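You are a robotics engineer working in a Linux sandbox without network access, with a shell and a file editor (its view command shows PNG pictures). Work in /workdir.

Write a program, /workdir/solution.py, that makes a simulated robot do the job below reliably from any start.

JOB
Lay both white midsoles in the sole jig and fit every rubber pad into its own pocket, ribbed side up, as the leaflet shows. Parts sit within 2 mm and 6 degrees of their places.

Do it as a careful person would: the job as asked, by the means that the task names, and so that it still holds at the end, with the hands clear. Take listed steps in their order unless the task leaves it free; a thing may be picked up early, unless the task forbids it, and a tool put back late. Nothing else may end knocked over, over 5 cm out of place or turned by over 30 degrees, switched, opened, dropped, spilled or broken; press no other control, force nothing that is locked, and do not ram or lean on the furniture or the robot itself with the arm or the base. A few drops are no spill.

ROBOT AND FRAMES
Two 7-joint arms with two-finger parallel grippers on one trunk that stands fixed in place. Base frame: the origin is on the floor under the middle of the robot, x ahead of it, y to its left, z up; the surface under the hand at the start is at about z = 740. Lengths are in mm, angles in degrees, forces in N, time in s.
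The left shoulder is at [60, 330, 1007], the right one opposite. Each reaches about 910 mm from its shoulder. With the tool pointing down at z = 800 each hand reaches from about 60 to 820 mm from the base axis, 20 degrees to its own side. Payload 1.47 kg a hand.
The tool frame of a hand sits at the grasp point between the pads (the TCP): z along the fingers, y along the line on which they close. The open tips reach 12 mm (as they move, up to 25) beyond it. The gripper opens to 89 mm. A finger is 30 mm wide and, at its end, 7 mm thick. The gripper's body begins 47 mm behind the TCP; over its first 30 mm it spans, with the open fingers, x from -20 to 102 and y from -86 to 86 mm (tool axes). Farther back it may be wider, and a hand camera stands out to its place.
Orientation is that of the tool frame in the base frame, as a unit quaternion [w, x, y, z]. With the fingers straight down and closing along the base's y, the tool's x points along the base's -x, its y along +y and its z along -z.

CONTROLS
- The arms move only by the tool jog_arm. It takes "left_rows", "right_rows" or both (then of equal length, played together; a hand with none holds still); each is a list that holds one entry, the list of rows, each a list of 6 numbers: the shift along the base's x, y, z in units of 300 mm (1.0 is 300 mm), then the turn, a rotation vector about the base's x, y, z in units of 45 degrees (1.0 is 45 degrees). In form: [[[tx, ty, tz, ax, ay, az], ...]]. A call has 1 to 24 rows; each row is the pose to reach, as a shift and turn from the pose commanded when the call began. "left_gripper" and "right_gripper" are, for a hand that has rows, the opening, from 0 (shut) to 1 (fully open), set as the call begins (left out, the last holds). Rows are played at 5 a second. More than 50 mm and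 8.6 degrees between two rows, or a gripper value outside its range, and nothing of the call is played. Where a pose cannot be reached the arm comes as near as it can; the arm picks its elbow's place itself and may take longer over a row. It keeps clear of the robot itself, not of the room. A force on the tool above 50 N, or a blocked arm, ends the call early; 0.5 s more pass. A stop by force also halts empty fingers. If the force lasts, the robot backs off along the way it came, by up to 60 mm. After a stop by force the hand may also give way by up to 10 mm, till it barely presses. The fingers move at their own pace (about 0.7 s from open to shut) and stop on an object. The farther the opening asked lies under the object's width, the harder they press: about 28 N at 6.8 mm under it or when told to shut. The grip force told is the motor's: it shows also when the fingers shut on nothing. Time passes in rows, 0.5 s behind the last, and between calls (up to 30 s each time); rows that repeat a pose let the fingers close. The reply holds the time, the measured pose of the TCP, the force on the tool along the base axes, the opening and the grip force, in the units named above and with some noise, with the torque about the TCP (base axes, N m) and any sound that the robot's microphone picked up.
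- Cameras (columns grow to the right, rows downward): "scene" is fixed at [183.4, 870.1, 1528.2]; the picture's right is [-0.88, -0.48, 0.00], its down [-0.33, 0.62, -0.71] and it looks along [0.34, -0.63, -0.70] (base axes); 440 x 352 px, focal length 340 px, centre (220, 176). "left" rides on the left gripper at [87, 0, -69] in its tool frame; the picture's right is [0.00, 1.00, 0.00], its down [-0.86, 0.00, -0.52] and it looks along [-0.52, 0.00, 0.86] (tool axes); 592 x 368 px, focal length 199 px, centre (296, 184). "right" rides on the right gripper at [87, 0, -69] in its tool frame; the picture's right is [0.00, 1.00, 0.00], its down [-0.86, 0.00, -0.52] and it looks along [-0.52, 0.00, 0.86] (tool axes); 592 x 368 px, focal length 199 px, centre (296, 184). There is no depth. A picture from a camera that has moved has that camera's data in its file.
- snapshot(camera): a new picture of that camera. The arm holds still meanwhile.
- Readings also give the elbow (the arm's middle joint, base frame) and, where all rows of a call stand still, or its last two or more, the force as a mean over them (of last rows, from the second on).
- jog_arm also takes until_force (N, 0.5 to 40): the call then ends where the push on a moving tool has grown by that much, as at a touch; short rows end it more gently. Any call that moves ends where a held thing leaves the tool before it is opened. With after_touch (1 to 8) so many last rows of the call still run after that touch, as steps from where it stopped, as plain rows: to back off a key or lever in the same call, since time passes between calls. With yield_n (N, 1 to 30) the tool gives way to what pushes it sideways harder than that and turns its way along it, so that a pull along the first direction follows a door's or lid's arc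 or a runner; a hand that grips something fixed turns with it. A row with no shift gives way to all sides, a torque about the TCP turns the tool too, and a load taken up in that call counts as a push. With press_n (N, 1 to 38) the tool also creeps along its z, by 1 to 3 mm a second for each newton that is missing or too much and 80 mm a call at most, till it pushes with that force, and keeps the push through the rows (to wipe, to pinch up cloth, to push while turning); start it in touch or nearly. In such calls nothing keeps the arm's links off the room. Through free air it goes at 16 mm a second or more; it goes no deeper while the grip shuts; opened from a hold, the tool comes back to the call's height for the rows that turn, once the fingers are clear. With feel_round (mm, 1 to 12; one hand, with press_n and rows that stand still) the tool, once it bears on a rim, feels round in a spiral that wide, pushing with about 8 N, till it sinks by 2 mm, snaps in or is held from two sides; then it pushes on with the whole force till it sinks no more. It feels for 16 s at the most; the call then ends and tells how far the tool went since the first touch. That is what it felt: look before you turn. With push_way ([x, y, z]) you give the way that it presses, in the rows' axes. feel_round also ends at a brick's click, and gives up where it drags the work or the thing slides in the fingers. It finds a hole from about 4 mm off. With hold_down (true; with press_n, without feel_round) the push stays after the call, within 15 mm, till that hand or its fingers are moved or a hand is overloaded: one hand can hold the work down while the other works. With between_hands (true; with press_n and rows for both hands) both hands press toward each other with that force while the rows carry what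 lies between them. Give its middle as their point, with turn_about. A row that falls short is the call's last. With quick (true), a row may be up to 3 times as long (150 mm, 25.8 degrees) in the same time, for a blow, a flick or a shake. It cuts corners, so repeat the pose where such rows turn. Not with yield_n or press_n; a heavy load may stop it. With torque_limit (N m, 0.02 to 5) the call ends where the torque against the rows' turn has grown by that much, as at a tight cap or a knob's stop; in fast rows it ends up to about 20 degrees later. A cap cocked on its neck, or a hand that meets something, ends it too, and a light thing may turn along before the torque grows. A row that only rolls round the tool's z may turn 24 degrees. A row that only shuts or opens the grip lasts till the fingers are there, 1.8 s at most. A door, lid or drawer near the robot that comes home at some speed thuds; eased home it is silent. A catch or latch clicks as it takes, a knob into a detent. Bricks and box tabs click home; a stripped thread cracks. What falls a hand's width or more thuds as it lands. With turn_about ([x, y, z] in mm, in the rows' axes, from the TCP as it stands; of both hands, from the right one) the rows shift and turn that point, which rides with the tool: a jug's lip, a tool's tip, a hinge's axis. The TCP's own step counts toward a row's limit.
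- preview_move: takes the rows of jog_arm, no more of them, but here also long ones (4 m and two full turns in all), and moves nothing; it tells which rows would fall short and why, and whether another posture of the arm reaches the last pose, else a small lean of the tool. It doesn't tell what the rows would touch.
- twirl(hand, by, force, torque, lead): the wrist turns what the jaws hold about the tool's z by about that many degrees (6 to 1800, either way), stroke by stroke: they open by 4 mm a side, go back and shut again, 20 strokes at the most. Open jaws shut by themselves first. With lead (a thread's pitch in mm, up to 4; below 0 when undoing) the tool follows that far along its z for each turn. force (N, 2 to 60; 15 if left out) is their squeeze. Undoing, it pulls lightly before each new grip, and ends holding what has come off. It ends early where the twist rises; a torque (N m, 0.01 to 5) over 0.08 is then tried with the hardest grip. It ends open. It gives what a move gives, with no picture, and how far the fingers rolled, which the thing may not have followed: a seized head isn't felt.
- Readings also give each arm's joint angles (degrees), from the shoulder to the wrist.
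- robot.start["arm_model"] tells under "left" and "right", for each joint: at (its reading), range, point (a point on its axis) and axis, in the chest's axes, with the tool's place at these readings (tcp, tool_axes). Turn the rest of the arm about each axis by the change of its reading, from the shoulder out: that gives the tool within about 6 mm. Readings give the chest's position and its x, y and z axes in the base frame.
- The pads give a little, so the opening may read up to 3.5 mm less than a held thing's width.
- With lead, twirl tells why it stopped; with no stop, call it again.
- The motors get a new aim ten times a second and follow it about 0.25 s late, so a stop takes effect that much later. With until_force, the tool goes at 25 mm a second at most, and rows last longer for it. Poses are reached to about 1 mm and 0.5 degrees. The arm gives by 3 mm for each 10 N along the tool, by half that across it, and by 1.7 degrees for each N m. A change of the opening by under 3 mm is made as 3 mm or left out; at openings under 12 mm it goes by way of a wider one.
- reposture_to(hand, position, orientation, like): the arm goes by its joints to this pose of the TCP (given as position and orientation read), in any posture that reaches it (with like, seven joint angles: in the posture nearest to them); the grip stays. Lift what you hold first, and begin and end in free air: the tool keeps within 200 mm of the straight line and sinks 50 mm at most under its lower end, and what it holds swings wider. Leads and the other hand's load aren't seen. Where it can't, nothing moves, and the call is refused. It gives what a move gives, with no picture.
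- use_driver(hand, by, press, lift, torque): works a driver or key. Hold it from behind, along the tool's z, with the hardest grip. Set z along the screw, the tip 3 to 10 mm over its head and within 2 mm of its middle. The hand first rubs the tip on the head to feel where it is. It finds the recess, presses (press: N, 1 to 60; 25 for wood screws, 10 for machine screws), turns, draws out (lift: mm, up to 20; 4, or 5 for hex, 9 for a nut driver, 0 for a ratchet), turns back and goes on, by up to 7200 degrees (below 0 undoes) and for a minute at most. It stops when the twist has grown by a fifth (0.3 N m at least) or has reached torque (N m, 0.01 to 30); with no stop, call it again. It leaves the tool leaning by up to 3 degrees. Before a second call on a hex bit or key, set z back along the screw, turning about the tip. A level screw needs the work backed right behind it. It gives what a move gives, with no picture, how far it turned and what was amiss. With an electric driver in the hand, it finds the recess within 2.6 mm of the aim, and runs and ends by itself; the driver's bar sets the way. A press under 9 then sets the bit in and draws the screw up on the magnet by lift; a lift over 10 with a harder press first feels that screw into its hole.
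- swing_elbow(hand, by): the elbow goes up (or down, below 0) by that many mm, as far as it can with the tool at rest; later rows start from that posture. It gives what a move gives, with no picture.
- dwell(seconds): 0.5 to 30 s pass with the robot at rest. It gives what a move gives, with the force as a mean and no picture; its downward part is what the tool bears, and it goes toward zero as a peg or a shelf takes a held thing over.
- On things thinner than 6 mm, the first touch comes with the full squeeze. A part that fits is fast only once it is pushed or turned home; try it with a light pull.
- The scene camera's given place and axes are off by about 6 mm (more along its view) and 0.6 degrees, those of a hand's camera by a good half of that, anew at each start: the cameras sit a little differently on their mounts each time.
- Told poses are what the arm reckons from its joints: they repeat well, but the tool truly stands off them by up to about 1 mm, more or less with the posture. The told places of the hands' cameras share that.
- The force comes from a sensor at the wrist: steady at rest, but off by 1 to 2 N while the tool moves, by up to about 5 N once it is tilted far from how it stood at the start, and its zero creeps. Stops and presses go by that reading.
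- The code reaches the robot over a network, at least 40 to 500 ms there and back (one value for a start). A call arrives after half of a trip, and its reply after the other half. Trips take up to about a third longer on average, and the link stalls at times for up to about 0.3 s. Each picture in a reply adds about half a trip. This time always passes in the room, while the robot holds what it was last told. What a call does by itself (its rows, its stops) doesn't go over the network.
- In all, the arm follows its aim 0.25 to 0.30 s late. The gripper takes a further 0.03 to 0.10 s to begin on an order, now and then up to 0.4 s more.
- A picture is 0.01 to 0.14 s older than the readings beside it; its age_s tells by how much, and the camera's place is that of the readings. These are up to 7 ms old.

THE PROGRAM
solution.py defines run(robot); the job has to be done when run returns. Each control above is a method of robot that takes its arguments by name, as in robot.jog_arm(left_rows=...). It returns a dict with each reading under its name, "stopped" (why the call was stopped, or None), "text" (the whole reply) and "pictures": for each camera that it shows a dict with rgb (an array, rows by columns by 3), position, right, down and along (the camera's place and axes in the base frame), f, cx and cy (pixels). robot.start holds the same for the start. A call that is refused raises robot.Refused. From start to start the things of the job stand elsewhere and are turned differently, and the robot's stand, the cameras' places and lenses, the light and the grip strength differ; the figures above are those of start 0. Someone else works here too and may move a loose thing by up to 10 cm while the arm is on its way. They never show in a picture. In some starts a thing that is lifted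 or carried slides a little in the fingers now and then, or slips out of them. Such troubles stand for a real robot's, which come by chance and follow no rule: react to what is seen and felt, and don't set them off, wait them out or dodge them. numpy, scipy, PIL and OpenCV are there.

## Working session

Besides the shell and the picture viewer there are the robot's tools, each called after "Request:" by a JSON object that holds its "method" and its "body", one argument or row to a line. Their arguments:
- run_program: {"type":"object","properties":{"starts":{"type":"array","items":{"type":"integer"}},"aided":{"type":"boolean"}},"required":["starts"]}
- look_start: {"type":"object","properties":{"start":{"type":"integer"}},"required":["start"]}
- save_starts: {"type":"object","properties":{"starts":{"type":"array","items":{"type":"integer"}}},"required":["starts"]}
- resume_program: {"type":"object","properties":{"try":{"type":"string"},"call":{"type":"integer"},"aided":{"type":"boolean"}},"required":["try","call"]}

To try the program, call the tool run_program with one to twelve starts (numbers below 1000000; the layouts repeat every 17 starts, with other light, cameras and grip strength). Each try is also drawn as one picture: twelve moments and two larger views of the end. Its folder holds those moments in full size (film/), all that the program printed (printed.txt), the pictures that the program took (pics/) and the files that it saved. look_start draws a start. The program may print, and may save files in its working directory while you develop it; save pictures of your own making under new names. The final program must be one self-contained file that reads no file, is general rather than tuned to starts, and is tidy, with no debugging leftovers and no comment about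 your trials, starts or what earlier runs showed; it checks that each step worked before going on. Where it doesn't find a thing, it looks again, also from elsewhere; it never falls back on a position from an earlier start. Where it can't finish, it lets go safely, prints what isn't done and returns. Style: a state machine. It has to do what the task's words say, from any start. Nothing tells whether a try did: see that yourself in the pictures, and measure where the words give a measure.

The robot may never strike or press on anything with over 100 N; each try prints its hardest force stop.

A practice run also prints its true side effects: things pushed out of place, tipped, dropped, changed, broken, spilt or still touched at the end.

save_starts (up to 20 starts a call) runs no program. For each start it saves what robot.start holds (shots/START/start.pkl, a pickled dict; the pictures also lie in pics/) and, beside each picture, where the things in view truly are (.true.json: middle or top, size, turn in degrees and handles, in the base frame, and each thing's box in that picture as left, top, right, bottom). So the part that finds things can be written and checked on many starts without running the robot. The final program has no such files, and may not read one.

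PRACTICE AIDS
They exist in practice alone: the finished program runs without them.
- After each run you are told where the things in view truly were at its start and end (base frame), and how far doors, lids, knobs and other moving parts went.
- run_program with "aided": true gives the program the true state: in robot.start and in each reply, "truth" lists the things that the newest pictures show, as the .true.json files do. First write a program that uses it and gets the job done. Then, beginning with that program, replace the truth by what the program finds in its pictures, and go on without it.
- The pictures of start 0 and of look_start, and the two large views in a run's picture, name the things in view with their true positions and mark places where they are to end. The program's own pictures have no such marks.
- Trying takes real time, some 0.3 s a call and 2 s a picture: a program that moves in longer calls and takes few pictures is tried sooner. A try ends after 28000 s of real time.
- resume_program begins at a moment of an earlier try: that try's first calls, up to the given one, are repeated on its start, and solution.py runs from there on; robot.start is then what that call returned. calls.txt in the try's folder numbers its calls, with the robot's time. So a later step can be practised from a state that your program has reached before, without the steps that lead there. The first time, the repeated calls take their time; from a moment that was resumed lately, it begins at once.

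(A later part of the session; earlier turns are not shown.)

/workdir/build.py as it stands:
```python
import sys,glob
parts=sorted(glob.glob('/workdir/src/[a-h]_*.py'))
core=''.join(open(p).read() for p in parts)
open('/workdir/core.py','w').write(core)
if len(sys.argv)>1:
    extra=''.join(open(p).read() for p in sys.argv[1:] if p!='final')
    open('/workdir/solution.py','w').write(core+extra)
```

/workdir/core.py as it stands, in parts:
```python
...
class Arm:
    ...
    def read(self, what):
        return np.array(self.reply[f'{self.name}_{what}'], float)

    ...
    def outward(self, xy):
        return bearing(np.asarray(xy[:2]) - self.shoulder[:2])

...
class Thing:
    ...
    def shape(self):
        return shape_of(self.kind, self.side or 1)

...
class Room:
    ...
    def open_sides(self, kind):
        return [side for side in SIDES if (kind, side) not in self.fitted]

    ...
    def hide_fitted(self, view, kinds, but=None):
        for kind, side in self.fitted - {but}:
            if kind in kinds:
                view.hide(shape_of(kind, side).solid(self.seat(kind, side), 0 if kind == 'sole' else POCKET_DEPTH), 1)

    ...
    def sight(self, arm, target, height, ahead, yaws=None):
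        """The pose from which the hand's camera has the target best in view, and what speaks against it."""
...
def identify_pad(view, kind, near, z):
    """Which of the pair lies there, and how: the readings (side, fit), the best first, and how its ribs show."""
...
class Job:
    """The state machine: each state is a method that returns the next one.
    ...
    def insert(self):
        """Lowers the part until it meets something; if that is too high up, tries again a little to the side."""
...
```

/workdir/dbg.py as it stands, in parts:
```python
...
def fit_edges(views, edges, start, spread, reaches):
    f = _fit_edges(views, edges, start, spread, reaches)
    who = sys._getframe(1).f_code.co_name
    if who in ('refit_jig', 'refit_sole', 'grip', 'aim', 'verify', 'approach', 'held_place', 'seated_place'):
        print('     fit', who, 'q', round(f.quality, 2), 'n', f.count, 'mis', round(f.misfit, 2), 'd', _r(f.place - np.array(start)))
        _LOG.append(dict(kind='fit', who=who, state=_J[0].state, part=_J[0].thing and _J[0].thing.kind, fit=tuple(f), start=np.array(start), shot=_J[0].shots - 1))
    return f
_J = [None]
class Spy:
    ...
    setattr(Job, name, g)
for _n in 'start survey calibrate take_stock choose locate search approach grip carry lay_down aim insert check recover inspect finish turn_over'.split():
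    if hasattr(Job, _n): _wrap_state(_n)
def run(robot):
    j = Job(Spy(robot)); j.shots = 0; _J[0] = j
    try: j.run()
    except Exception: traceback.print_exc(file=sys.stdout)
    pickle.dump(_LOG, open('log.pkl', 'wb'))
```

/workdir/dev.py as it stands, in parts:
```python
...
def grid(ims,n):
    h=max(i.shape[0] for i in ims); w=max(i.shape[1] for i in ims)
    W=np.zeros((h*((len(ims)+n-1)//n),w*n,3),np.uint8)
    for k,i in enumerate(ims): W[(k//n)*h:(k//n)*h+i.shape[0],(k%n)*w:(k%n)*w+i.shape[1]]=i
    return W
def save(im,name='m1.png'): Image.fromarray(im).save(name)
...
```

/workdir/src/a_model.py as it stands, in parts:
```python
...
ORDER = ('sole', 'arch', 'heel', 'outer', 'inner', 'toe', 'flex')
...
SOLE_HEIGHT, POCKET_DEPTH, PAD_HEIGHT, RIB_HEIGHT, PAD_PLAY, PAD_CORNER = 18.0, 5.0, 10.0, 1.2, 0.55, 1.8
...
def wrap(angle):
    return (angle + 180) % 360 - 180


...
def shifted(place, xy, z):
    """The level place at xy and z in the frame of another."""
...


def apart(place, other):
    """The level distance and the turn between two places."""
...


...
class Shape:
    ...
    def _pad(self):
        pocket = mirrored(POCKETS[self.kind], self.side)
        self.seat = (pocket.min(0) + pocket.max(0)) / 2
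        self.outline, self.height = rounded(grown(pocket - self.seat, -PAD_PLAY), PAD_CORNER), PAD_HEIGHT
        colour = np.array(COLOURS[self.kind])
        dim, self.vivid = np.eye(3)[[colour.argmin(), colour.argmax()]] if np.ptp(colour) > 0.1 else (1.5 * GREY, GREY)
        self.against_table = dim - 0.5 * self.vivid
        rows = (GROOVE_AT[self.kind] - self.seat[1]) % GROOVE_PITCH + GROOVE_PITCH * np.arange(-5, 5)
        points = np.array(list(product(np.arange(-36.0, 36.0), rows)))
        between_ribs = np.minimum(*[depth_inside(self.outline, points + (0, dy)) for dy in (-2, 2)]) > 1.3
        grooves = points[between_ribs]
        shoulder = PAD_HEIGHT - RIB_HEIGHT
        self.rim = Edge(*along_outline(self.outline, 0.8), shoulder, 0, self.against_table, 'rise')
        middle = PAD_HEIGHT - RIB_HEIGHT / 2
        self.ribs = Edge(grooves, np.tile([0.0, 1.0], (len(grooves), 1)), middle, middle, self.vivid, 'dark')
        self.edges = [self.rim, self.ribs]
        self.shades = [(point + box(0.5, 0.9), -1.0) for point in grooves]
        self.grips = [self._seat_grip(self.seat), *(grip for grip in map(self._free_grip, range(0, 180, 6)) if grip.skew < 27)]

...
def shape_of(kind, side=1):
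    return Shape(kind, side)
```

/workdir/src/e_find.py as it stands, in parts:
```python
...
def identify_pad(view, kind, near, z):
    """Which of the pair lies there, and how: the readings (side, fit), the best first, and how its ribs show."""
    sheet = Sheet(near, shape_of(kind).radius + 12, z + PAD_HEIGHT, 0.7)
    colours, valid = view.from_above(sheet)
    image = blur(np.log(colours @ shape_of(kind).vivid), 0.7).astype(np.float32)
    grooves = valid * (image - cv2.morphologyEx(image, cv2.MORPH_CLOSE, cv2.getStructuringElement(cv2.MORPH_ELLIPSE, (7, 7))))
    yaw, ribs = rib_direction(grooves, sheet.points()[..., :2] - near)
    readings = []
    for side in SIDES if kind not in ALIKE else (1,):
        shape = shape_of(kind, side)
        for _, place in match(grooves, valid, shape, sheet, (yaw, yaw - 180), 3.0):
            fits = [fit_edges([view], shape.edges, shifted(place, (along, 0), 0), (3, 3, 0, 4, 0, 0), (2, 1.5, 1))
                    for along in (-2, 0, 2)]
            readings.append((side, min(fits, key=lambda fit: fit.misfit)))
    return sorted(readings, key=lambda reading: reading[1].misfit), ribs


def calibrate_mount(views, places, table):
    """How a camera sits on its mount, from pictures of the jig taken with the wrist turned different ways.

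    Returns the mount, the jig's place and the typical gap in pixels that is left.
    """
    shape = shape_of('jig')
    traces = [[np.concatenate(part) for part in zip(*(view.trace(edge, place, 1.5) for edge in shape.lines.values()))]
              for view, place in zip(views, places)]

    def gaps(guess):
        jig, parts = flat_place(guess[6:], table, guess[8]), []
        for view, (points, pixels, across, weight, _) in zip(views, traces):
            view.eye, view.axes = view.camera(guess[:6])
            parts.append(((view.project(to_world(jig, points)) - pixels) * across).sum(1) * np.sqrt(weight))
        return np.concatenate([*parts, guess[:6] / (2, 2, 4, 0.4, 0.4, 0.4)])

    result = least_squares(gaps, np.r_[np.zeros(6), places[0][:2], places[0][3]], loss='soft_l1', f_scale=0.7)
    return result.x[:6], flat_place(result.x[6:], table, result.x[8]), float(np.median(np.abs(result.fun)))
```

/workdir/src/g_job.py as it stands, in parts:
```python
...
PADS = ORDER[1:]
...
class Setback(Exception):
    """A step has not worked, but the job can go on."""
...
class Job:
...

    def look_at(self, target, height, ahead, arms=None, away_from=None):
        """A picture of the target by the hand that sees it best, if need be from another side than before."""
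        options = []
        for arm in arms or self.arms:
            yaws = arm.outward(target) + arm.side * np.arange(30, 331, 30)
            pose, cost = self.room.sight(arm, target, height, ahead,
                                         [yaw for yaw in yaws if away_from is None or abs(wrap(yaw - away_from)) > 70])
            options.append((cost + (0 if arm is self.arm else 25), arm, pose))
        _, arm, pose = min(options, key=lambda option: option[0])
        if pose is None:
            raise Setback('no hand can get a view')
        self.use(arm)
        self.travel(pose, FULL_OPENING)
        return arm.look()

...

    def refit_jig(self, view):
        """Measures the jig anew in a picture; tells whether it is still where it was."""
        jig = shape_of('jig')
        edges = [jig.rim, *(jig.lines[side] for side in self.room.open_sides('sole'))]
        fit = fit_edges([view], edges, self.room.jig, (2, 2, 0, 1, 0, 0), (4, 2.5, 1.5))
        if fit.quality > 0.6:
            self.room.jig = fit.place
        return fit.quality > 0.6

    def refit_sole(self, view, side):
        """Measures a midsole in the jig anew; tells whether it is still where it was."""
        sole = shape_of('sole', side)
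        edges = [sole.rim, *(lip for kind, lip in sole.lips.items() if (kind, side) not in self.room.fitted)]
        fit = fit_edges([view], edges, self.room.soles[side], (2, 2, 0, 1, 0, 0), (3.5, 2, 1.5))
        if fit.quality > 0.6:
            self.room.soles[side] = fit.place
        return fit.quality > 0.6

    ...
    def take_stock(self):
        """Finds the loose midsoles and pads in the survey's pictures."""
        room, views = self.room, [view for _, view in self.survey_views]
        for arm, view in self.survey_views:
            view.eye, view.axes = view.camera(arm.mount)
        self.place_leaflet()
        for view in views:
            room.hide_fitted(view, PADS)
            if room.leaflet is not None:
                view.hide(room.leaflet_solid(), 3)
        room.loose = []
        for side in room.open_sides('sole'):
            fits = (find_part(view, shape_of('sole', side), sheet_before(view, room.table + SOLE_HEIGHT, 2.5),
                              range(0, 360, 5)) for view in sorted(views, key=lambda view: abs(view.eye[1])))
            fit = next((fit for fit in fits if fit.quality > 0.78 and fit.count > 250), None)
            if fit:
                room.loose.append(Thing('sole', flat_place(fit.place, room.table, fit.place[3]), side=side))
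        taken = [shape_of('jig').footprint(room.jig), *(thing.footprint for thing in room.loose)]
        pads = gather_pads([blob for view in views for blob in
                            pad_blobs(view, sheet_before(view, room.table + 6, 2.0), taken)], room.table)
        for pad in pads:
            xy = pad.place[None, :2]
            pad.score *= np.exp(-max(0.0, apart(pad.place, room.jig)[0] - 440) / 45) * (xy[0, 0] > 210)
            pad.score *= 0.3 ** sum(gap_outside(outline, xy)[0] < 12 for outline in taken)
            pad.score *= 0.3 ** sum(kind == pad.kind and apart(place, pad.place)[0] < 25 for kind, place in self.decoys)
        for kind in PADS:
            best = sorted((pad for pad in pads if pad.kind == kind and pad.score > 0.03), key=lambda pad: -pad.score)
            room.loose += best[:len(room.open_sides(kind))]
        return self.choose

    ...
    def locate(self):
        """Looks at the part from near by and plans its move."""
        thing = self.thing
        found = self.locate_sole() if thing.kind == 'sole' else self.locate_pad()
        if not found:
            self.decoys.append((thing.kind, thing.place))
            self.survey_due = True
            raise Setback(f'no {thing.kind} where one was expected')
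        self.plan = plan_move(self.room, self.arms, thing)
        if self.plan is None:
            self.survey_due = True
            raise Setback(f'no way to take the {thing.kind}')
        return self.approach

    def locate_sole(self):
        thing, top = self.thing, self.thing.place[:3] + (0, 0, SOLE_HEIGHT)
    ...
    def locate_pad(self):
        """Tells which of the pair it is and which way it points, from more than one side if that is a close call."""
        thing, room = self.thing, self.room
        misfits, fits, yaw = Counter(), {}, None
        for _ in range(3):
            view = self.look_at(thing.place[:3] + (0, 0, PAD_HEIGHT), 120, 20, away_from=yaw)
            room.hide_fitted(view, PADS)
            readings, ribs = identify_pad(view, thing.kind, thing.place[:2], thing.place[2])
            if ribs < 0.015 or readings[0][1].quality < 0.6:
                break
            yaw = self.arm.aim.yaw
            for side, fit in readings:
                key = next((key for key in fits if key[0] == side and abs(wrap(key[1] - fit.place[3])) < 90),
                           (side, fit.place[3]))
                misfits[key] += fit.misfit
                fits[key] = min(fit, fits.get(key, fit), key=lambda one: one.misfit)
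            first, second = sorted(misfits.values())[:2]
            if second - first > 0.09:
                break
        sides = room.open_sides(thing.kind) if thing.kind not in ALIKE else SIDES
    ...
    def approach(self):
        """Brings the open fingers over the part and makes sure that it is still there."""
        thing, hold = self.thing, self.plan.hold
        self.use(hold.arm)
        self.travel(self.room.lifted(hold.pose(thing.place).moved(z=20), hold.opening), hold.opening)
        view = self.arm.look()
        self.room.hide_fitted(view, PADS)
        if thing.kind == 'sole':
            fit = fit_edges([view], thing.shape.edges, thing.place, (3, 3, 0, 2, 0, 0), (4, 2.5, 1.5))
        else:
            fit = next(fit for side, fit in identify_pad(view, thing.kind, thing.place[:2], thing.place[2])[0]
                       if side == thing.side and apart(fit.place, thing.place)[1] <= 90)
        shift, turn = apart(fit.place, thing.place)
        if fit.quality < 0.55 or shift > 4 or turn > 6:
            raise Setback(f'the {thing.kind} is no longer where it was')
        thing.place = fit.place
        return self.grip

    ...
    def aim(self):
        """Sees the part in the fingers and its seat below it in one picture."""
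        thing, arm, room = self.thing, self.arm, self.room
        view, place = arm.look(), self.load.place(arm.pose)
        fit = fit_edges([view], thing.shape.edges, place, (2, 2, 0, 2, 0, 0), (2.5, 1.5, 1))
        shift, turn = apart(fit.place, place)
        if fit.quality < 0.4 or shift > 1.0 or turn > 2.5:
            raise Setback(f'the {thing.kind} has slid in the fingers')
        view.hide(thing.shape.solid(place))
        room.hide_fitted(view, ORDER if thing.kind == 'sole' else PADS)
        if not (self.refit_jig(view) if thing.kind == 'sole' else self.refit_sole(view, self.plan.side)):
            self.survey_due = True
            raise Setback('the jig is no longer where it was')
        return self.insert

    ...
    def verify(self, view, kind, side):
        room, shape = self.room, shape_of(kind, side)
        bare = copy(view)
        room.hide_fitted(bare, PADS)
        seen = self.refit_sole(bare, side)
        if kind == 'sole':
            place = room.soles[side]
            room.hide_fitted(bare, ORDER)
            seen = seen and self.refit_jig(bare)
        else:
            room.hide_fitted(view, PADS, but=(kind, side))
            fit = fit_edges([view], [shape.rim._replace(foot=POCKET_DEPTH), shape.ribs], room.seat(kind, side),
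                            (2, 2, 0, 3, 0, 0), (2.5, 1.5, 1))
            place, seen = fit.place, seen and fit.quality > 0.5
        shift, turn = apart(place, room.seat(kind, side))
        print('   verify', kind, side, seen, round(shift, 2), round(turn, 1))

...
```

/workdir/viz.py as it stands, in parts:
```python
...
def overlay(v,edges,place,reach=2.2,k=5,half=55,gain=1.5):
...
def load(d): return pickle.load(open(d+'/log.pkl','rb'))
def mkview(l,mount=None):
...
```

Request:
{"method": "run_program", "body": {
  "starts": [1],
  "aided": true
}}

```text
start 1: the program ran to its end; ended at 322 s after 214 calls; force stops 0; side effects: none; picture: runs/012_start1/film.png
truly, at the start (base frame, mm): sole jig middle [590.0, 10.0, 753.0], turned -90.0 degrees; midsole middle [562.0, 200.0, 749.0], turned -79.0 degrees; heel pad middle [715.0, 206.0, 745.0], turned -13.0 degrees; arch plate middle [702.0, 308.0, 745.0], turned 170.0 degrees; inner ball pad middle [619.0, -333.0, 745.0], turned -120.0 degrees; outer ball pad middle [597.0, 344.0, 745.0], turned 62.0 degrees; flex pad middle [704.0, -361.0, 745.0], turned 23.0 degrees; toe pad middle [363.0, 187.0, 745.0], turned 69.0 degrees; midsole middle [611.0, -176.0, 749.0], turned -95.0 degrees; heel pad middle [765.0, -276.0, 745.0], turned 96.0 degrees; arch plate middle [550.0, -283.0, 745.0], turned -58.0 degrees; inner ball pad middle [442.0, 354.0, 745.0], turned -91.0 degrees; outer ball pad middle [755.0, -11.0, 745.0], turned 160.0 degrees; flex pad middle [768.0, 319.0, 745.0], turned -79.0 degrees; toe pad middle [889.0, -348.0, 745.0], turned 83.0 degrees
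truly, at the end (base frame, mm): sole jig middle [590.0, 10.0, 753.0], turned -90.0 degrees; midsole middle [592.0, 63.0, 761.0], turned -90.0 degrees; heel pad middle [715.0, 206.0, 745.0], turned -13.0 degrees; arch plate middle [702.0, 308.0, 745.0], turned 170.0 degrees; inner ball pad middle [619.0, -333.0, 745.0], turned -120.0 degrees; outer ball pad middle [597.0, 344.0, 745.0], turned 62.0 degrees; flex pad middle [704.0, -361.0, 745.0], turned 23.0 degrees; midsole middle [593.0, -45.0, 761.0], turned -89.0 degrees; heel pad middle [765.0, -276.0, 745.0], turned 96.0 degrees; arch plate middle [550.0, -283.0, 745.0], turned -58.0 degrees; inner ball pad middle [442.0, 354.0, 745.0], turned -91.0 degrees; outer ball pad middle [755.0, -11.0, 745.0], turned 160.0 degrees; flex pad middle [768.0, 319.0, 745.0], turned -79.0 degrees; toe pad middle [889.0, -348.0, 745.0], turned 83.0 degrees; heel lift middle [500.0, 528.0, 743.0], turned -88.0 degrees; rubber top piece middle [586.0, 528.0, 743.0], turned -93.0 degrees
oose 
[163 t=260] locate 
[165 t=262] approach arch 1 at [549.5, -283.3, 739.9, -58.1] right line 90 flip 0 pitch 0 -> -1 [573.7, -51.4, 764.9, 270.6]
approach: the arch is no longer where it was
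[167 t=265] recover 
[168 t=266] choose 
[168 t=266] locate 
[170 t=268] approach arch 1 at [549.5, -283.0, 739.9, -58.0] right line 90 flip 0 pitch 0 -> -1 [573.7, -51.4, 764.9, 270.6]
approach: the arch is no longer where it was
[172 t=271] recover 
[173 t=272] choose 
[173 t=272] locate 
[175 t=274] approach arch 1 at [549.6, -283.2, 739.9, -58.1] right line 90 flip 0 pitch 0 -> -1 [573.7, -51.4, 764.9, 270.6]
approach: the arch is no longer where it was
[177 t=277] recover 
[178 t=278] choose 
[178 t=278] locate 
[180 t=280] approach arch 1 at [549.6, -283.5, 739.9, -58.1] right line 90 flip 0 pitch 0 -> -1 [573.7, -51.4, 764.9, 270.6]
approach: the arch is no longer where it was
[182 t=283] recover 
[183 t=284] choose 
[183 t=284] locate 
[185 t=286] approach arch 1 at [549.6, -283.3, 739.9, -58.0] right line 90 flip 0 pitch 0 -> -1 [573.7, -51.4, 764.9, 270.6]
approach: the arch is no longer where it was
[187 t=288] recover 
[188 t=290] choose 
[188 t=290] locate 
[190 t=292] approach arch 1 at [549.8, -283.0, 739.9, -58.0] right line 90 flip 0 pitch 0 -> -1 [573.7, -51.4, 764.9, 270.6]
approach: the arch is no longer where it was
[192 t=294] recover 
[193 t=296] choose 
[193 t=296] locate 
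[195 t=298] approach arch 1 at [549.5, -283.4, 739.9, -58.0] right line 90 flip 0 pitch 0 -> -1 [573.7, -51.4, 764.9, 270.6]
approach: the arch is no longer where it was
[197 t=300] recover 
[198 t=301] choose 
[198 t=301] locate 
[200 t=303] approach arch 1 at [549.8, -283.3, 739.9, -58.1] right line 90 flip 0 pitch 0 -> -1 [573.7, -51.4, 764.9, 270.6]
approach: the arch is no longer where it was
[202 t=306] recover 
[203 t=307] choose 
[203 t=307] locate 
[205 t=309] approach arch 1 at [549.7, -283.4, 739.9, -58.1] right line 90 flip 0 pitch 0 -> -1 [573.7, -51.4, 764.9, 270.6]
approach: the arch is no longer where it was
[207 t=312] recover 
[208 t=313] choose 
[208 t=313] locate 
[210 t=315] approach arch 1 at [549.4, -283.1, 739.9, -58.0] right line 90 flip 0 pitch 0 -> -1 [573.7, -51.4, 764.9, 270.6]
approach: the arch is no longer where it was
[212 t=318] recover 
[213 t=319] choose 
Giving up: too many goes at one kind of part
[213 t=319] finish 
Not done: arch +1, arch -1, heel +1, heel -1, outer +1, outer -1, inner +1, inner -1, toe +1, toe -1, flex +1, flex -1
```

```bash
cd /workdir && head -70 runs/012_start1/printed.txt | cut -c1-420
```

```text
[0 t=0] start 
[2 t=2] survey 
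      swing_elbow
[23 t=35] calibrate 
      swing_elbow
     touch [572.6, 9.7, 776.2] f [0.4, -0.3, 0.2] w 0.0 
[36 t=66] calibrate 
      swing_elbow
     touch [573.9, 9.4, 776.5] f [-0.1, -0.1, 0.6] w 0.0 
[50 t=95] calibrate 
[50 t=95] take_stock 
[50 t=95] choose table 739.89 jig [590.1, 8.9, 739.9, 270.0] leaflet [795.5, 6.0, 739.9, -90.0] [('sole', 1.0, [566.0, 198.0]), ('sole', 1.0, [614.0, -177.0]), ('arch', 4.3, [554.0, -282.0]), ('arch', 3.3, [707.0, 306.0]), ('heel', 4.2, [720.0, 207.0]), ('heel', 3.5, [764.0, -276.0]), ('outer', 3.6, [603.0, 345.0]), ('outer', 2.7, [757.0, -12.0]), ('inner', 3.7, [620.0, -331.0]), ('inner', 1.6, [448.0, 353.0]), ('toe
[50 t=95] locate 
[52 t=107] approach sole 1 at [561.8, 196.4, 739.9, 281.2] left line 0 flip 0 pitch 0 -> 1 [591.7, 63.2, 751.9, 270.0]
     fit approach q 0.71 n 532 mis 0.29 d [-2.3, 3.3, 0.0, -0.0, 0.0, -0.0]
approach: the sole is no longer where it was
[54 t=112] recover 
[55 t=114] choose 
[55 t=114] locate 
[57 t=116] approach sole 1 at [559.5, 199.8, 739.9, 281.2] left line 0 flip 0 pitch 0 -> 1 [591.7, 63.2, 751.9, 270.0]
     fit approach q 0.67 n 529 mis 0.32 d [0.3, -0.0, 0.0, 0.0, 0.0, -0.0]
[59 t=119] grip 
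     touch [542.3, 202.5, 759.7] f [0.1, 0.1, 0.4] w 66.5 
     fit grip q 0.65 n 460 mis 0.36 d [0.0, 0.1, 0.0, -1.1, 0.0, -0.0]
[64 t=126] carry 
[66 t=130] aim 
     fit aim q 0.64 n 459 mis 0.36 d [0.2, -0.1, 0.0, 0.0, 0.0, -0.0]
     fit refit_jig q 0.87 n 201 mis 0.21 d [-2.0, 0.4, 0.0, 0.2, 0.0, 0.0]
[67 t=130] insert want [572.09, 69.03, 779.99] tilt 0 w 53.2
     touch [571.9, 68.8, 780.3] f [0.2, -0.2, 0.3] w 53.2 
[71 t=137] check 
     fit refit_sole q 0.71 n 529 mis 0.27 d [0.3, -0.1, 0.0, -0.1, 0.0, -0.0]
     fit refit_jig q 0.76 n 268 mis 0.24 d [-0.0, 0.3, 0.0, -0.2, 0.0, 0.0]
   verify sole 1 True 0.38 0.1
sole +1 is in
[73 t=138] choose 
[73 t=138] locate 
[75 t=142] approach sole -1 at [609.3, -174.2, 739.9, 265.0] right line 0 flip 0 pitch 0 -> -1 [589.7, -44.6, 751.9, 270.0]
     fit approach q 0.99 n 539 mis 0.04 d [1.8, -1.7, -0.0, -0.0, -0.0, -0.0]
[79 t=154] grip 
     touch [593.9, -180.6, 759.2] f [0.0, 0.0, 0.2] w 66.5 
     fit grip q 0.99 n 472 mis 0.04 d [0.6, 0.3, -0.0, 0.0, -0.0, -0.0]
[84 t=162] carry 
[86 t=165] aim 
     fit aim q 0.95 n 473 mis 0.06 d [0.2, -0.3, -0.0, -0.1, -0.0, -0.0]
     fit refit_jig q 0.81 n 31 mis 0.24 d [2.1, -0.5, -0.0, 0.6, 0.0, -0.0]
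[87 t=165] insert want [575.03, -51.56, 780.23] tilt 0 w 53.9
     touch [575.4, -51.6, 780.2] f [0.2, 0.1, -0.4] w 53.9 
[91 t=173] check 
     fit refit_sole q 0.98 n 544 mis 0.04 d [0.3, -0.4, -0.0, -0.0, -0.0, -0.0]
     fit refit_jig q 0.7 n 108 mis 0.4 d [0.3, 0.5, -0.0, -0.7, 0.0, -0.0]
   verify sole -1 True 1.14 0.7
sole -1 is in
[93 t=174] choose 
[93 t=174] locate 
[95 t=177] approach arch 1 at [549.3, -283.4, 739.9, -57.9] right line 90 flip 0 pitch 0 -> -1 [573.7, -51.4, 764.9, 270.6]
approach: the arch is no longer where it was
[97 t=183] recover 
[98 t=184] choose 
[98 t=184] locate 
[100 t=186] approach arch 1 at [549.6, -283.3, 739.9, -58.0] right line 90 flip 0 pitch 0 -> -1 [573.7, -51.4, 764.9, 270.6]
approach: the arch is no longer where it was
[102 t=189] recover 
[103 t=190] choose 
[103 t=190] locate 
[105 t=192] approach arch 1 at [549.6, -283.5, 739.9, -58.0] right line 90 flip 0 pitch 0 -> -1 [573.7, -51.4, 764.9, 270.6]
approach: the arch is no longer where it was
[107 t=194] recover 
[108 t=196] choose 
[108 t=196] locate 
```

```bash
cd /workdir && python - <<'EOF'
p='/workdir/src/e_find.py'; s=open(p).read()
s=s.replace("    shape = shape_of('jig')\n    traces =","    shape, views = shape_of('jig'), [copy(view) for view in views]\n    traces =")
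open(p,'w').write(s)
p='/workdir/dbg.py'; s=open(p).read()
s=s.replace("def run(robot):","""_print = print
_OUT = open('full.txt', 'w') if __name__ != 'solution' or True else None
def print(*a, **k):
    k.pop('file', None); _print(*a, file=_OUT, **k); _OUT.flush()
    t = str(a[0]) if a else ''
    if not t.startswith((' ', '[')) and not t.endswith('is in'): _print(f'[{_J[0].robot.n}]', *a, **k)
def run(robot):""").replace("traceback.print_exc(file=sys.stdout)","print(traceback.format_exc())")
s=s.replace("_OUT = open('full.txt', 'w') if __name__ != 'solution' or True else None\n","_OUT = None\n").replace("    j = Job(Spy(robot));","    global _OUT; _OUT = open('full.txt', 'w')\n    j = Job(Spy(robot));")
open(p,'w').write(s)
EOF
python build.py dbg.py
```

```text
(no output)
```

Request:
{"method": "run_program", "body": {
  "starts": [1],
  "aided": true
}}

```text
start 1: the program ran to its end; ended at 319 s after 211 calls; force stops 0; side effects: none; picture: runs/013_start1/film.png
truly, at the start (base frame, mm): sole jig middle [590.0, 10.0, 753.0], turned -90.0 degrees; midsole middle [562.0, 200.0, 749.0], turned -79.0 degrees; heel pad middle [715.0, 206.0, 745.0], turned -13.0 degrees; arch plate middle [702.0, 308.0, 745.0], turned 170.0 degrees; inner ball pad middle [619.0, -333.0, 745.0], turned -120.0 degrees; outer ball pad middle [597.0, 344.0, 745.0], turned 62.0 degrees; flex pad middle [704.0, -361.0, 745.0], turned 23.0 degrees; toe pad middle [363.0, 187.0, 745.0], turned 69.0 degrees; midsole middle [611.0, -176.0, 749.0], turned -95.0 degrees; heel pad middle [765.0, -276.0, 745.0], turned 96.0 degrees; arch plate middle [550.0, -283.0, 745.0], turned -58.0 degrees; inner ball pad middle [442.0, 354.0, 745.0], turned -91.0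 degrees; outer ball pad middle [755.0, -11.0, 745.0], turned 160.0 degrees; flex pad middle [768.0, 319.0, 745.0], turned -79.0 degrees; toe pad middle [889.0, -348.0, 745.0], turned 83.0 degrees
truly, at the end (base frame, mm): sole jig middle [590.0, 10.0, 753.0], turned -90.0 degrees; midsole middle [593.0, 65.0, 761.0], turned -91.0 degrees; heel pad middle [715.0, 206.0, 745.0], turned -13.0 degrees; arch plate middle [702.0, 308.0, 745.0], turned 170.0 degrees; inner ball pad middle [619.0, -333.0, 745.0], turned -120.0 degrees; outer ball pad middle [597.0, 344.0, 745.0], turned 62.0 degrees; flex pad middle [704.0, -361.0, 745.0], turned 23.0 degrees; midsole middle [593.0, -46.0, 761.0], turned -89.0 degrees; heel pad middle [765.0, -276.0, 745.0], turned 96.0 degrees; arch plate middle [550.0, -283.0, 745.0], turned -58.0 degrees; inner ball pad middle [442.0, 354.0, 745.0], turned -91.0 degrees; outer ball pad middle [755.0, -11.0, 745.0], turned 160.0 degrees; flex pad middle [768.0, 319.0, 745.0], turned -79.0 degrees; toe pad middle [889.0, -348.0, 745.0], turned 83.0 degrees; heel lift middle [500.0, 528.0, 743.0], turned -88.0 degrees; rubber top piece middle [586.0, 528.0, 743.0], turned -93.0 degrees
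[94] approach: the arch is no longer where it was
[99] approach: the arch is no longer where it was
[104] approach: the arch is no longer where it was
[109] approach: the arch is no longer where it was
[114] approach: the arch is no longer where it was
[119] approach: the arch is no longer where it was
[124] approach: the arch is no longer where it was
[129] approach: the arch is no longer where it was
[134] approach: the arch is no longer where it was
[139] approach: the arch is no longer where it was
[144] approach: the arch is no longer where it was
[149] approach: the arch is no longer where it was
[154] approach: the arch is no longer where it was
[159] approach: the arch is no longer where it was
[164] approach: the arch is no longer where it was
[169] approach: the arch is no longer where it was
[174] approach: the arch is no longer where it was
[179] approach: the arch is no longer where it was
[184] approach: the arch is no longer where it was
[189] approach: the arch is no longer where it was
[194] approach: the arch is no longer where it was
[199] approach: the arch is no longer where it was
[204] approach: the arch is no longer where it was
[209] approach: the arch is no longer where it was
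[210] Giving up: too many goes at one kind of part
[211] Not done: arch +1, arch -1, heel +1, heel -1, outer +1, outer -1, inner +1, inner -1, toe +1, toe -1, flex +1, flex -1
```

```bash
cd /workdir && sed -n 9,48p runs/013_start1/full.txt | cut -c1-330; cat > lg.py <<'EOF'
from viz import *
np.set_printoptions(linewidth=200,suppress=True,precision=2)
def shots(d): return [l for l in pickle.load(open(d+'/log.pkl','rb')) if l['kind']=='shot']
def fits(d): return [l for l in pickle.load(open(d+'/log.pkl','rb')) if l['kind']=='fit']
def view(l): return mkview(l,l['mount'] if l['mount'].any() else None)
def big(v,k=2.2,gain=1.3): return cv2.resize(np.clip(v.rgb*gain*(0.6+0.4*v.free[...,None]),0,255).astype(np.uint8),None,fx=k,fy=k,interpolation=cv2.INTER_CUBIC)
EOF
python - <<'EOF'
import sys; sys.path.insert(0,'/workdir')
from lg import *
S=shots('runs/013_start1'); l=[s for s in S if s['state']=='approach' and s['thing'][0]=='arch'][0]; v=view(l); p=l['thing'][2]
rd,ribs=identify_pad(v,'arch',p[:2],p[2]); print(p,ribs,rd)
sh=shape_of('arch'); dev.save(dev.grid([big(v,1.6),overlay(v,sh.edges,p),overlay(v,sh.edges,rd[0][1].place)],3))
EOF
```

```text
     touch [573.2, 9.4, 776.5] f [-0.2, -0.1, 0.5] w 0.0 
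[50 t=95] calibrate 
[50 t=95] take_stock 
[50 t=95] choose table 739.87 jig [590.5, 9.2, 739.9, 269.9] leaflet [790.5, 8.0, 739.9, -90.0] [('sole', 1.0, [562.0, 199.0]), ('sole', 1.0, [611.0, -176.0]), ('arch', 4.4, [552.0, -280.0]), ('arch', 3.3, [703.0, 306.0]), ('heel', 4.3, [716.0, 208.0]), ('heel', 3.6, [763.0, -274.0]), ('outer', 3.6, [600.0, 345.0]), ('outer', 2.
[50 t=95] locate 
[52 t=106] approach sole 1 at [562.4, 199.2, 739.9, 281.2] left line 0 flip 0 pitch 0 -> 1 [592.3, 63.5, 751.9, 269.9]
     fit approach q 0.99 n 532 mis 0.03 d [-0.1, 0.1, 0.0, -0.0, 0.0, -0.0]
[54 t=111] grip 
     touch [544.6, 201.4, 759.8] f [0.0, -0.1, 0.8] w 66.5 
     fit grip q 0.96 n 463 mis 0.06 d [0.6, -0.7, -0.0, -0.1, 0.0, 0.0]
[59 t=119] carry 
[61 t=123] aim 
     fit aim q 0.95 n 463 mis 0.05 d [-0.1, 0.2, -0.0, -0.1, -0.0, 0.0]
     fit refit_jig q 0.8 n 207 mis 0.23 d [-0.2, 0.3, -0.0, -0.2, -0.0, 0.0]
[62 t=123] insert want [574.4, 70.5, 780.38] tilt 0 w 53.9
     touch [575.0, 70.6, 780.6] f [0.1, -0.3, 0.6] w 53.9 
[66 t=130] check 
     fit refit_sole q 0.99 n 532 mis 0.03 d [0.5, 0.1, 0.0, -0.3, 0.0, -0.0]
     fit refit_jig q 0.82 n 283 mis 0.22 d [-0.0, -0.2, -0.0, 0.1, -0.0, 0.0]
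   verify sole 1 True 0.75 0.5
sole +1 is in
[68 t=131] choose 
[68 t=131] locate 
[70 t=134] approach sole -1 at [612.2, -176.5, 739.9, 265.0] right line 0 flip 0 pitch 0 -> -1 [591.7, -45.0, 751.9, 269.8]
     fit approach q 0.98 n 545 mis 0.04 d [-1.2, 0.6, -0.0, 0.2, -0.0, -0.0]
[74 t=146] grip 
     touch [593.4, -180.8, 759.3] f [-0.1, -0.3, 0.3] w 66.5 
     fit grip q 0.97 n 471 mis 0.06 d [0.5, 0.7, -0.0, -0.0, -0.0, -0.0]
[79 t=154] carry 
[81 t=157] aim 
     fit aim q 0.83 n 471 mis 0.14 d [-0.1, 0.0, -0.0, 0.1, -0.0, -0.0]
     fit refit_jig q 0.86 n 29 mis 0.15 d [1.2, -1.9, 0.0, 0.2, -0.0, -0.0]
[82 t=157] insert want [575.63, -53.57, 780.09] tilt 0 w 53.9
     touch [574.9, -52.2, 785.1] f [-1.3, 1.5, 0.3] w 53.9 
     touch [574.7, -52.4, 780.2] f [0.8, 2.5, 0.7] w 53.9 
[88 t=169] check 
     fit refit_sole q 0.98 n 545 mis 0.04 d [-0.6, 1.1, -0.0, 0.9, 0.0, -0.0]
     fit refit_jig q 0.71 n 133 mis 0.43 d [-1.1, 2.6, -0.0, 0.2, 0.0, -0.0]
   verify sole -1 True 1.49 0.7
sole -1 is in
[ 549.35 -282.83  739.87  -57.74    0.     -0.  ] 0.0030264991154077426 [(1, Fit(place=array([ 525.77, -292.21,  739.87,  -62.35,   -0.  ,    0.  ]), quality=0.18446601941747573, count=309, misfit=0.6434334234028595)), (1, Fit(place=array([ 546.61, -285.45,  739.87,  114.95,   -0.  ,   -0.  ]), quality=0.3268608414239482, count=309, misfit=0.8156800133559746))]
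```

View /workdir/m1.png

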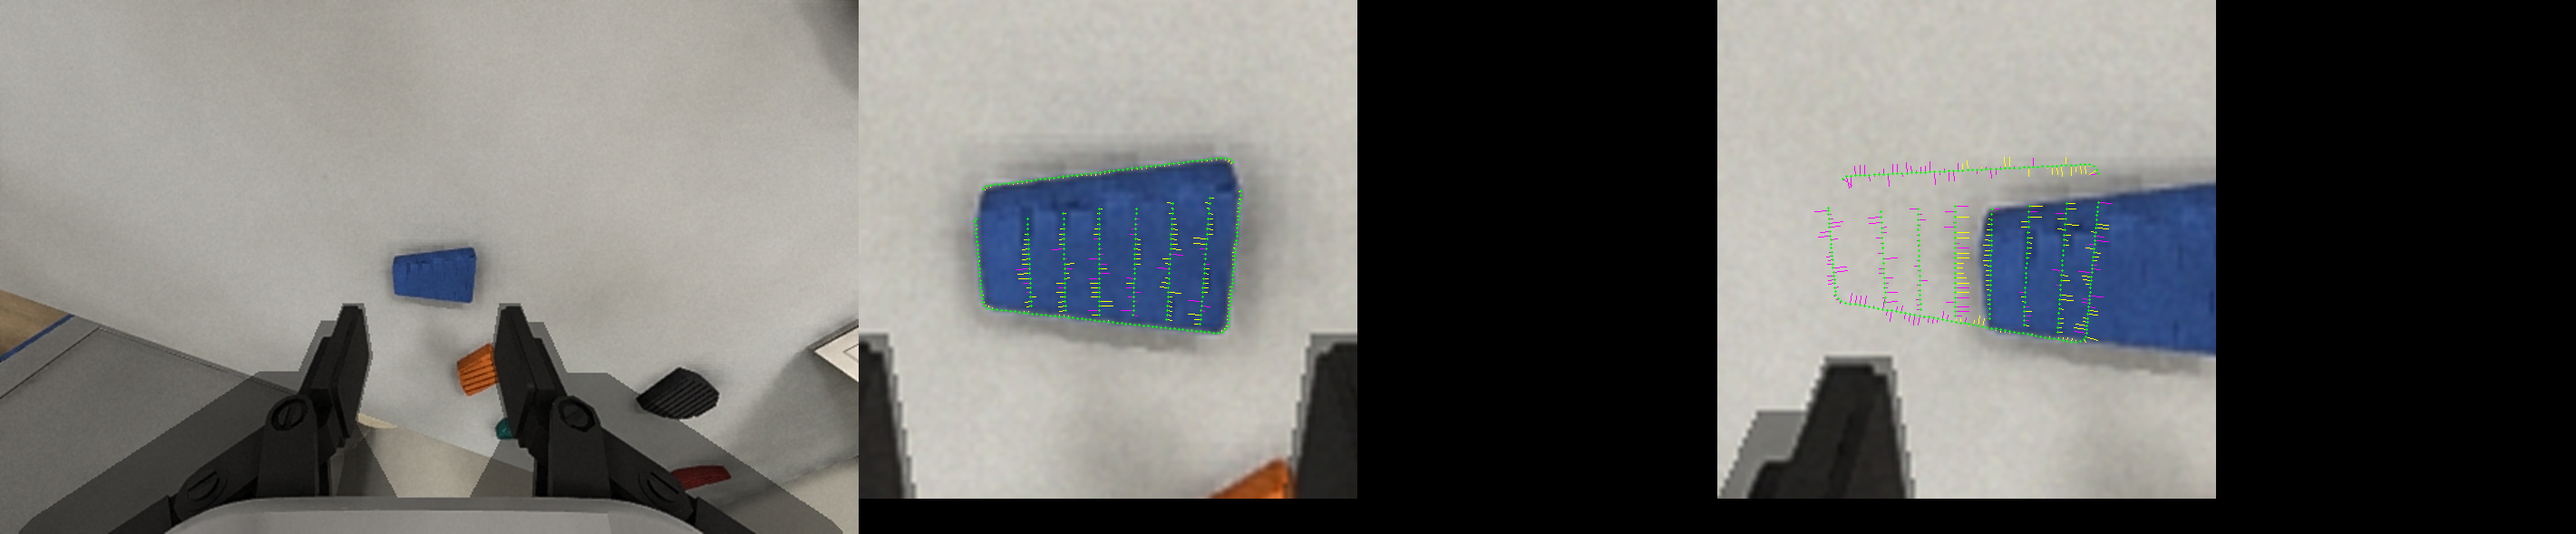

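```bash
cd /workdir && python - <<'EOF'
import sys; sys.path.insert(0,'/workdir')
from lg import *
S=shots('runs/013_start1'); L=[s for s in S if s['state'] in('aim','check')]
dev.save(dev.grid([big(view(l),1.5) for l in L[:4]],2))
EOF
```

```text
(no output)
```

View /workdir/m1.png

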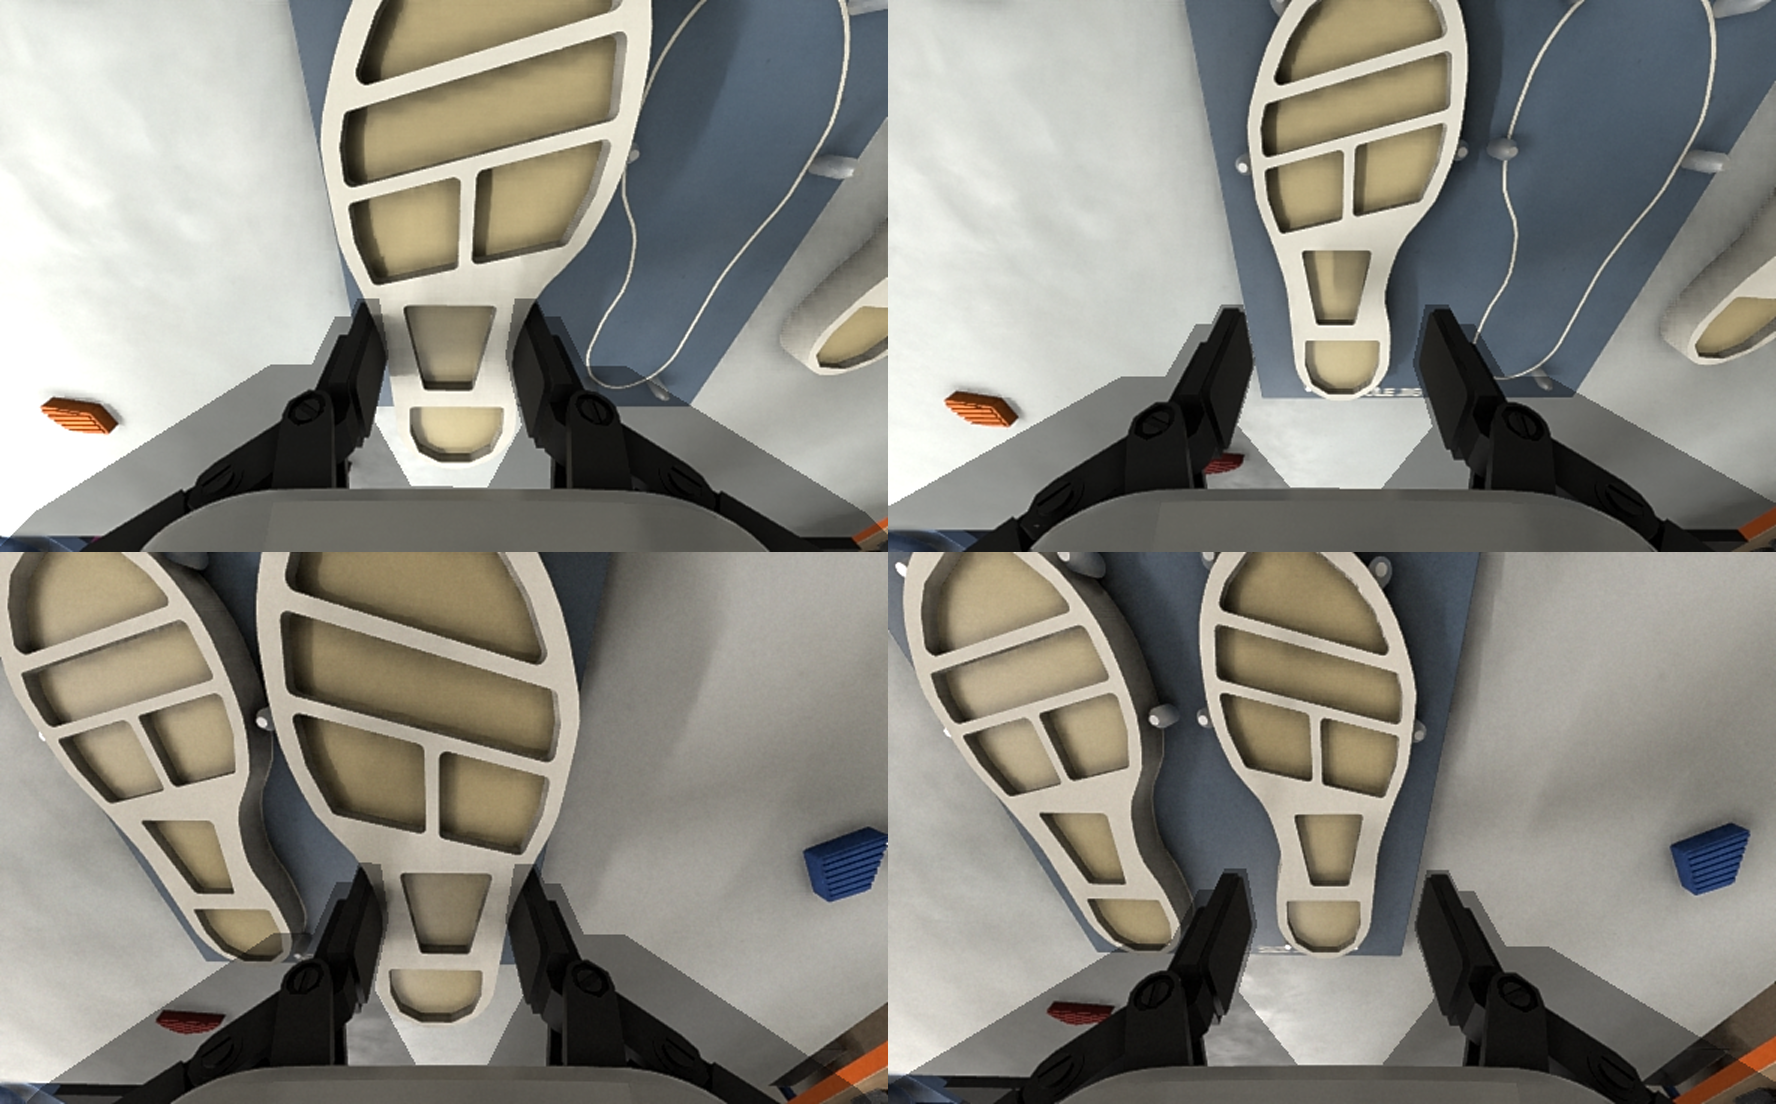

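```bash
cd /workdir && python - <<'EOF'
p='/workdir/src/a_model.py'; s=open(p).read()
s=s.replace("        self.edges = [self.rim, self.ribs]\n","        self.edges = [self.rim]  # the ribs do not show to a camera that looks along them at a slant\n"); open(p,'w').write(s)
p='/workdir/src/e_find.py'; s=open(p).read()
s=s.replace('''            fits = [fit_edges([view], shape.edges, shifted(place, (along, 0), 0), (3, 3, 0, 4, 0, 0), (2, 1.5, 1))
                    for along in (-2, 0, 2)]''','''            fits = [fit_edges([view], [shape.rim, shape.ribs], shifted(place, (along, 0), 0), (3, 3, 0, 4, 0, 0),
                              (2, 1.5, 1)) for along in (-2, 0, 2)]'''); open(p,'w').write(s)
p='/workdir/src/g_job.py'; s=open(p).read()
old=s[s.index("    def refit_jig"):s.index("    def refit_sole")]
s=s.replace(old,'''    def fit_beds(self, view):
        """The jig's place, by the lines around its empty beds."""
        lines = [shape_of('jig').lines[side] for side in self.room.open_sides('sole')]
        return fit_edges([view], lines, self.room.jig, (3, 3, 0, 2, 0, 0), (6, 3, 1.5))

''')
s=s.replace('''        return self.approach

    def locate_sole''','''        return self.gauge_bed if thing.kind == 'sole' and self.plan.side else self.approach

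    def gauge_bed(self):
        """Measures a midsole's bed with the hand that will bring it, since the midsole will hide it."""
        hold, seat, room = self.plan.hold, self.plan.goal, self.room
        view = self.look_at(seat[:3], 165, 55, [hold.arm], hold.pose(seat).yaw)
        room.hide_fitted(view, ORDER)
        fit = self.fit_beds(view)
        if fit.quality < 0.7:
            self.survey_due = True
            raise Setback('the jig is no longer where it was')
        room.jig = fit.place
        return self.approach

    def locate_sole''')
old=s[s.index("    def look_at"):s.index("        _, arm, pose = min(options")]
s=s.replace(old,'''    def look_at(self, target, height, ahead, arms=None, about_yaw=None):
        """A picture of the target by the hand that sees it best."""
        options = []
        for arm in arms or self.arms:
            yaws = arm.outward(target) + arm.side * np.arange(30, 331, 30)
            pose, cost = self.room.sight(arm, target, height, ahead,
                                         [yaw for yaw in yaws if about_yaw is None or abs(wrap(yaw - about_yaw)) < 62])
            options.append((cost + (0 if arm is self.arm else 25), arm, pose))
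''')
s=s.replace("120, 20, away_from=yaw)","120, 20, about_yaw=yaw)").replace("            yaw = self.arm.aim.yaw\n            for side, fit","            yaw = self.arm.aim.yaw + 135\n            for side, fit")
old=s[s.index("        if thing.kind == 'sole':\n            fit = fit_edges([view], thing.shape.edges, thing.place, (3"):s.index("        shift, turn = apart(fit.place, thing.place)")]
s=s.replace(old,"        fit = fit_edges([view], thing.shape.edges, thing.place, (2, 2, 0, 2, 0, 0), (3.5, 2, 1.2))\n")
s=s.replace('''        room.hide_fitted(view, ORDER if thing.kind == 'sole' else PADS)
        if not (self.refit_jig(view) if thing.kind == 'sole' else self.refit_sole(view, self.plan.side)):
''','''        room.hide_fitted(view, PADS)
        if room.soles:
            unmoved = self.refit_sole(view, -self.plan.side if thing.kind == 'sole' else self.plan.side)
        else:
            fit = self.fit_beds(view)
            unmoved = fit.quality > 0.6 and apart(fit.place, room.jig)[0] < 3
        if not unmoved:
''')
s=s.replace('''            room.hide_fitted(bare, ORDER)
            seen = seen and self.refit_jig(bare)
''','')
s=s.replace("[shape.rim._replace(foot=POCKET_DEPTH), shape.ribs]","[shape.rim._replace(foot=POCKET_DEPTH)]")
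open(p,'w').write(s)
p='/workdir/dbg.py'; s=open(p).read()
s=s.replace("'refit_jig'","'fit_beds'").replace("locate search","locate gauge_bed search"); open(p,'w').write(s)
EOF
python build.py dbg.py
```

```text
(no output)
```

Request:
{"method": "run_program", "body": {
  "starts": [1],
  "aided": true
}}

```text
start 1: the program ran to its end; ended at 825 s after 491 calls; force stops 0; side effects: none; picture: runs/014_start1/film.png
truly, at the start (base frame, mm): sole jig middle [590.0, 10.0, 753.0], turned -90.0 degrees; midsole middle [562.0, 200.0, 749.0], turned -79.0 degrees; heel pad middle [715.0, 206.0, 745.0], turned -13.0 degrees; arch plate middle [702.0, 308.0, 745.0], turned 170.0 degrees; inner ball pad middle [619.0, -333.0, 745.0], turned -120.0 degrees; outer ball pad middle [597.0, 344.0, 745.0], turned 62.0 degrees; flex pad middle [704.0, -361.0, 745.0], turned 23.0 degrees; toe pad middle [363.0, 187.0, 745.0], turned 69.0 degrees; midsole middle [611.0, -176.0, 749.0], turned -95.0 degrees; heel pad middle [765.0, -276.0, 745.0], turned 96.0 degrees; arch plate middle [550.0, -283.0, 745.0], turned -58.0 degrees; inner ball pad middle [442.0, 354.0, 745.0], turned -91.0 degrees; outer ball pad middle [755.0, -11.0, 745.0], turned 160.0 degrees; flex pad middle [768.0, 319.0, 745.0], turned -79.0 degrees; toe pad middle [889.0, -348.0, 745.0], turned 83.0 degrees
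truly, at the end (base frame, mm): sole jig middle [590.0, 10.0, 753.0], turned -90.0 degrees; midsole middle [593.0, 63.0, 761.0], turned -89.0 degrees; heel pad middle [517.0, 65.0, 770.0], turned -90.0 degrees; arch plate middle [574.0, 69.0, 770.0], turned -89.0 degrees; inner ball pad middle [631.0, 46.0, 770.0], turned -90.0 degrees; outer ball pad middle [622.0, 83.0, 770.0], turned -89.0 degrees; flex pad middle [654.0, 64.0, 770.0], turned -89.0 degrees; toe pad middle [678.0, 63.0, 770.0], turned -91.0 degrees; midsole middle [593.0, -44.0, 761.0], turned -90.0 degrees; heel pad middle [518.0, -46.0, 770.0], turned -90.0 degrees; arch plate middle [574.0, -50.0, 770.0], turned -90.0 degrees; inner ball pad middle [631.0, -27.0, 770.0], turned -90.0 degrees; outer ball pad middle [623.0, -64.0, 770.0], turned -90.0 degrees; flex pad middle [654.0, -45.0, 770.0], turned -90.0 degrees; toe pad middle [677.0, -45.0, 770.0], turned -90.0 degrees; heel lift middle [500.0, 528.0, 743.0], turned -88.0 degrees
[168] aim: the heel has slid in the fingers
[217] aim: the outer has slid in the fingers
[336] aim: the toe has slid in the fingers
[455] aim: the flex has slid in the fingers
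[491] All parts are in their places.
```

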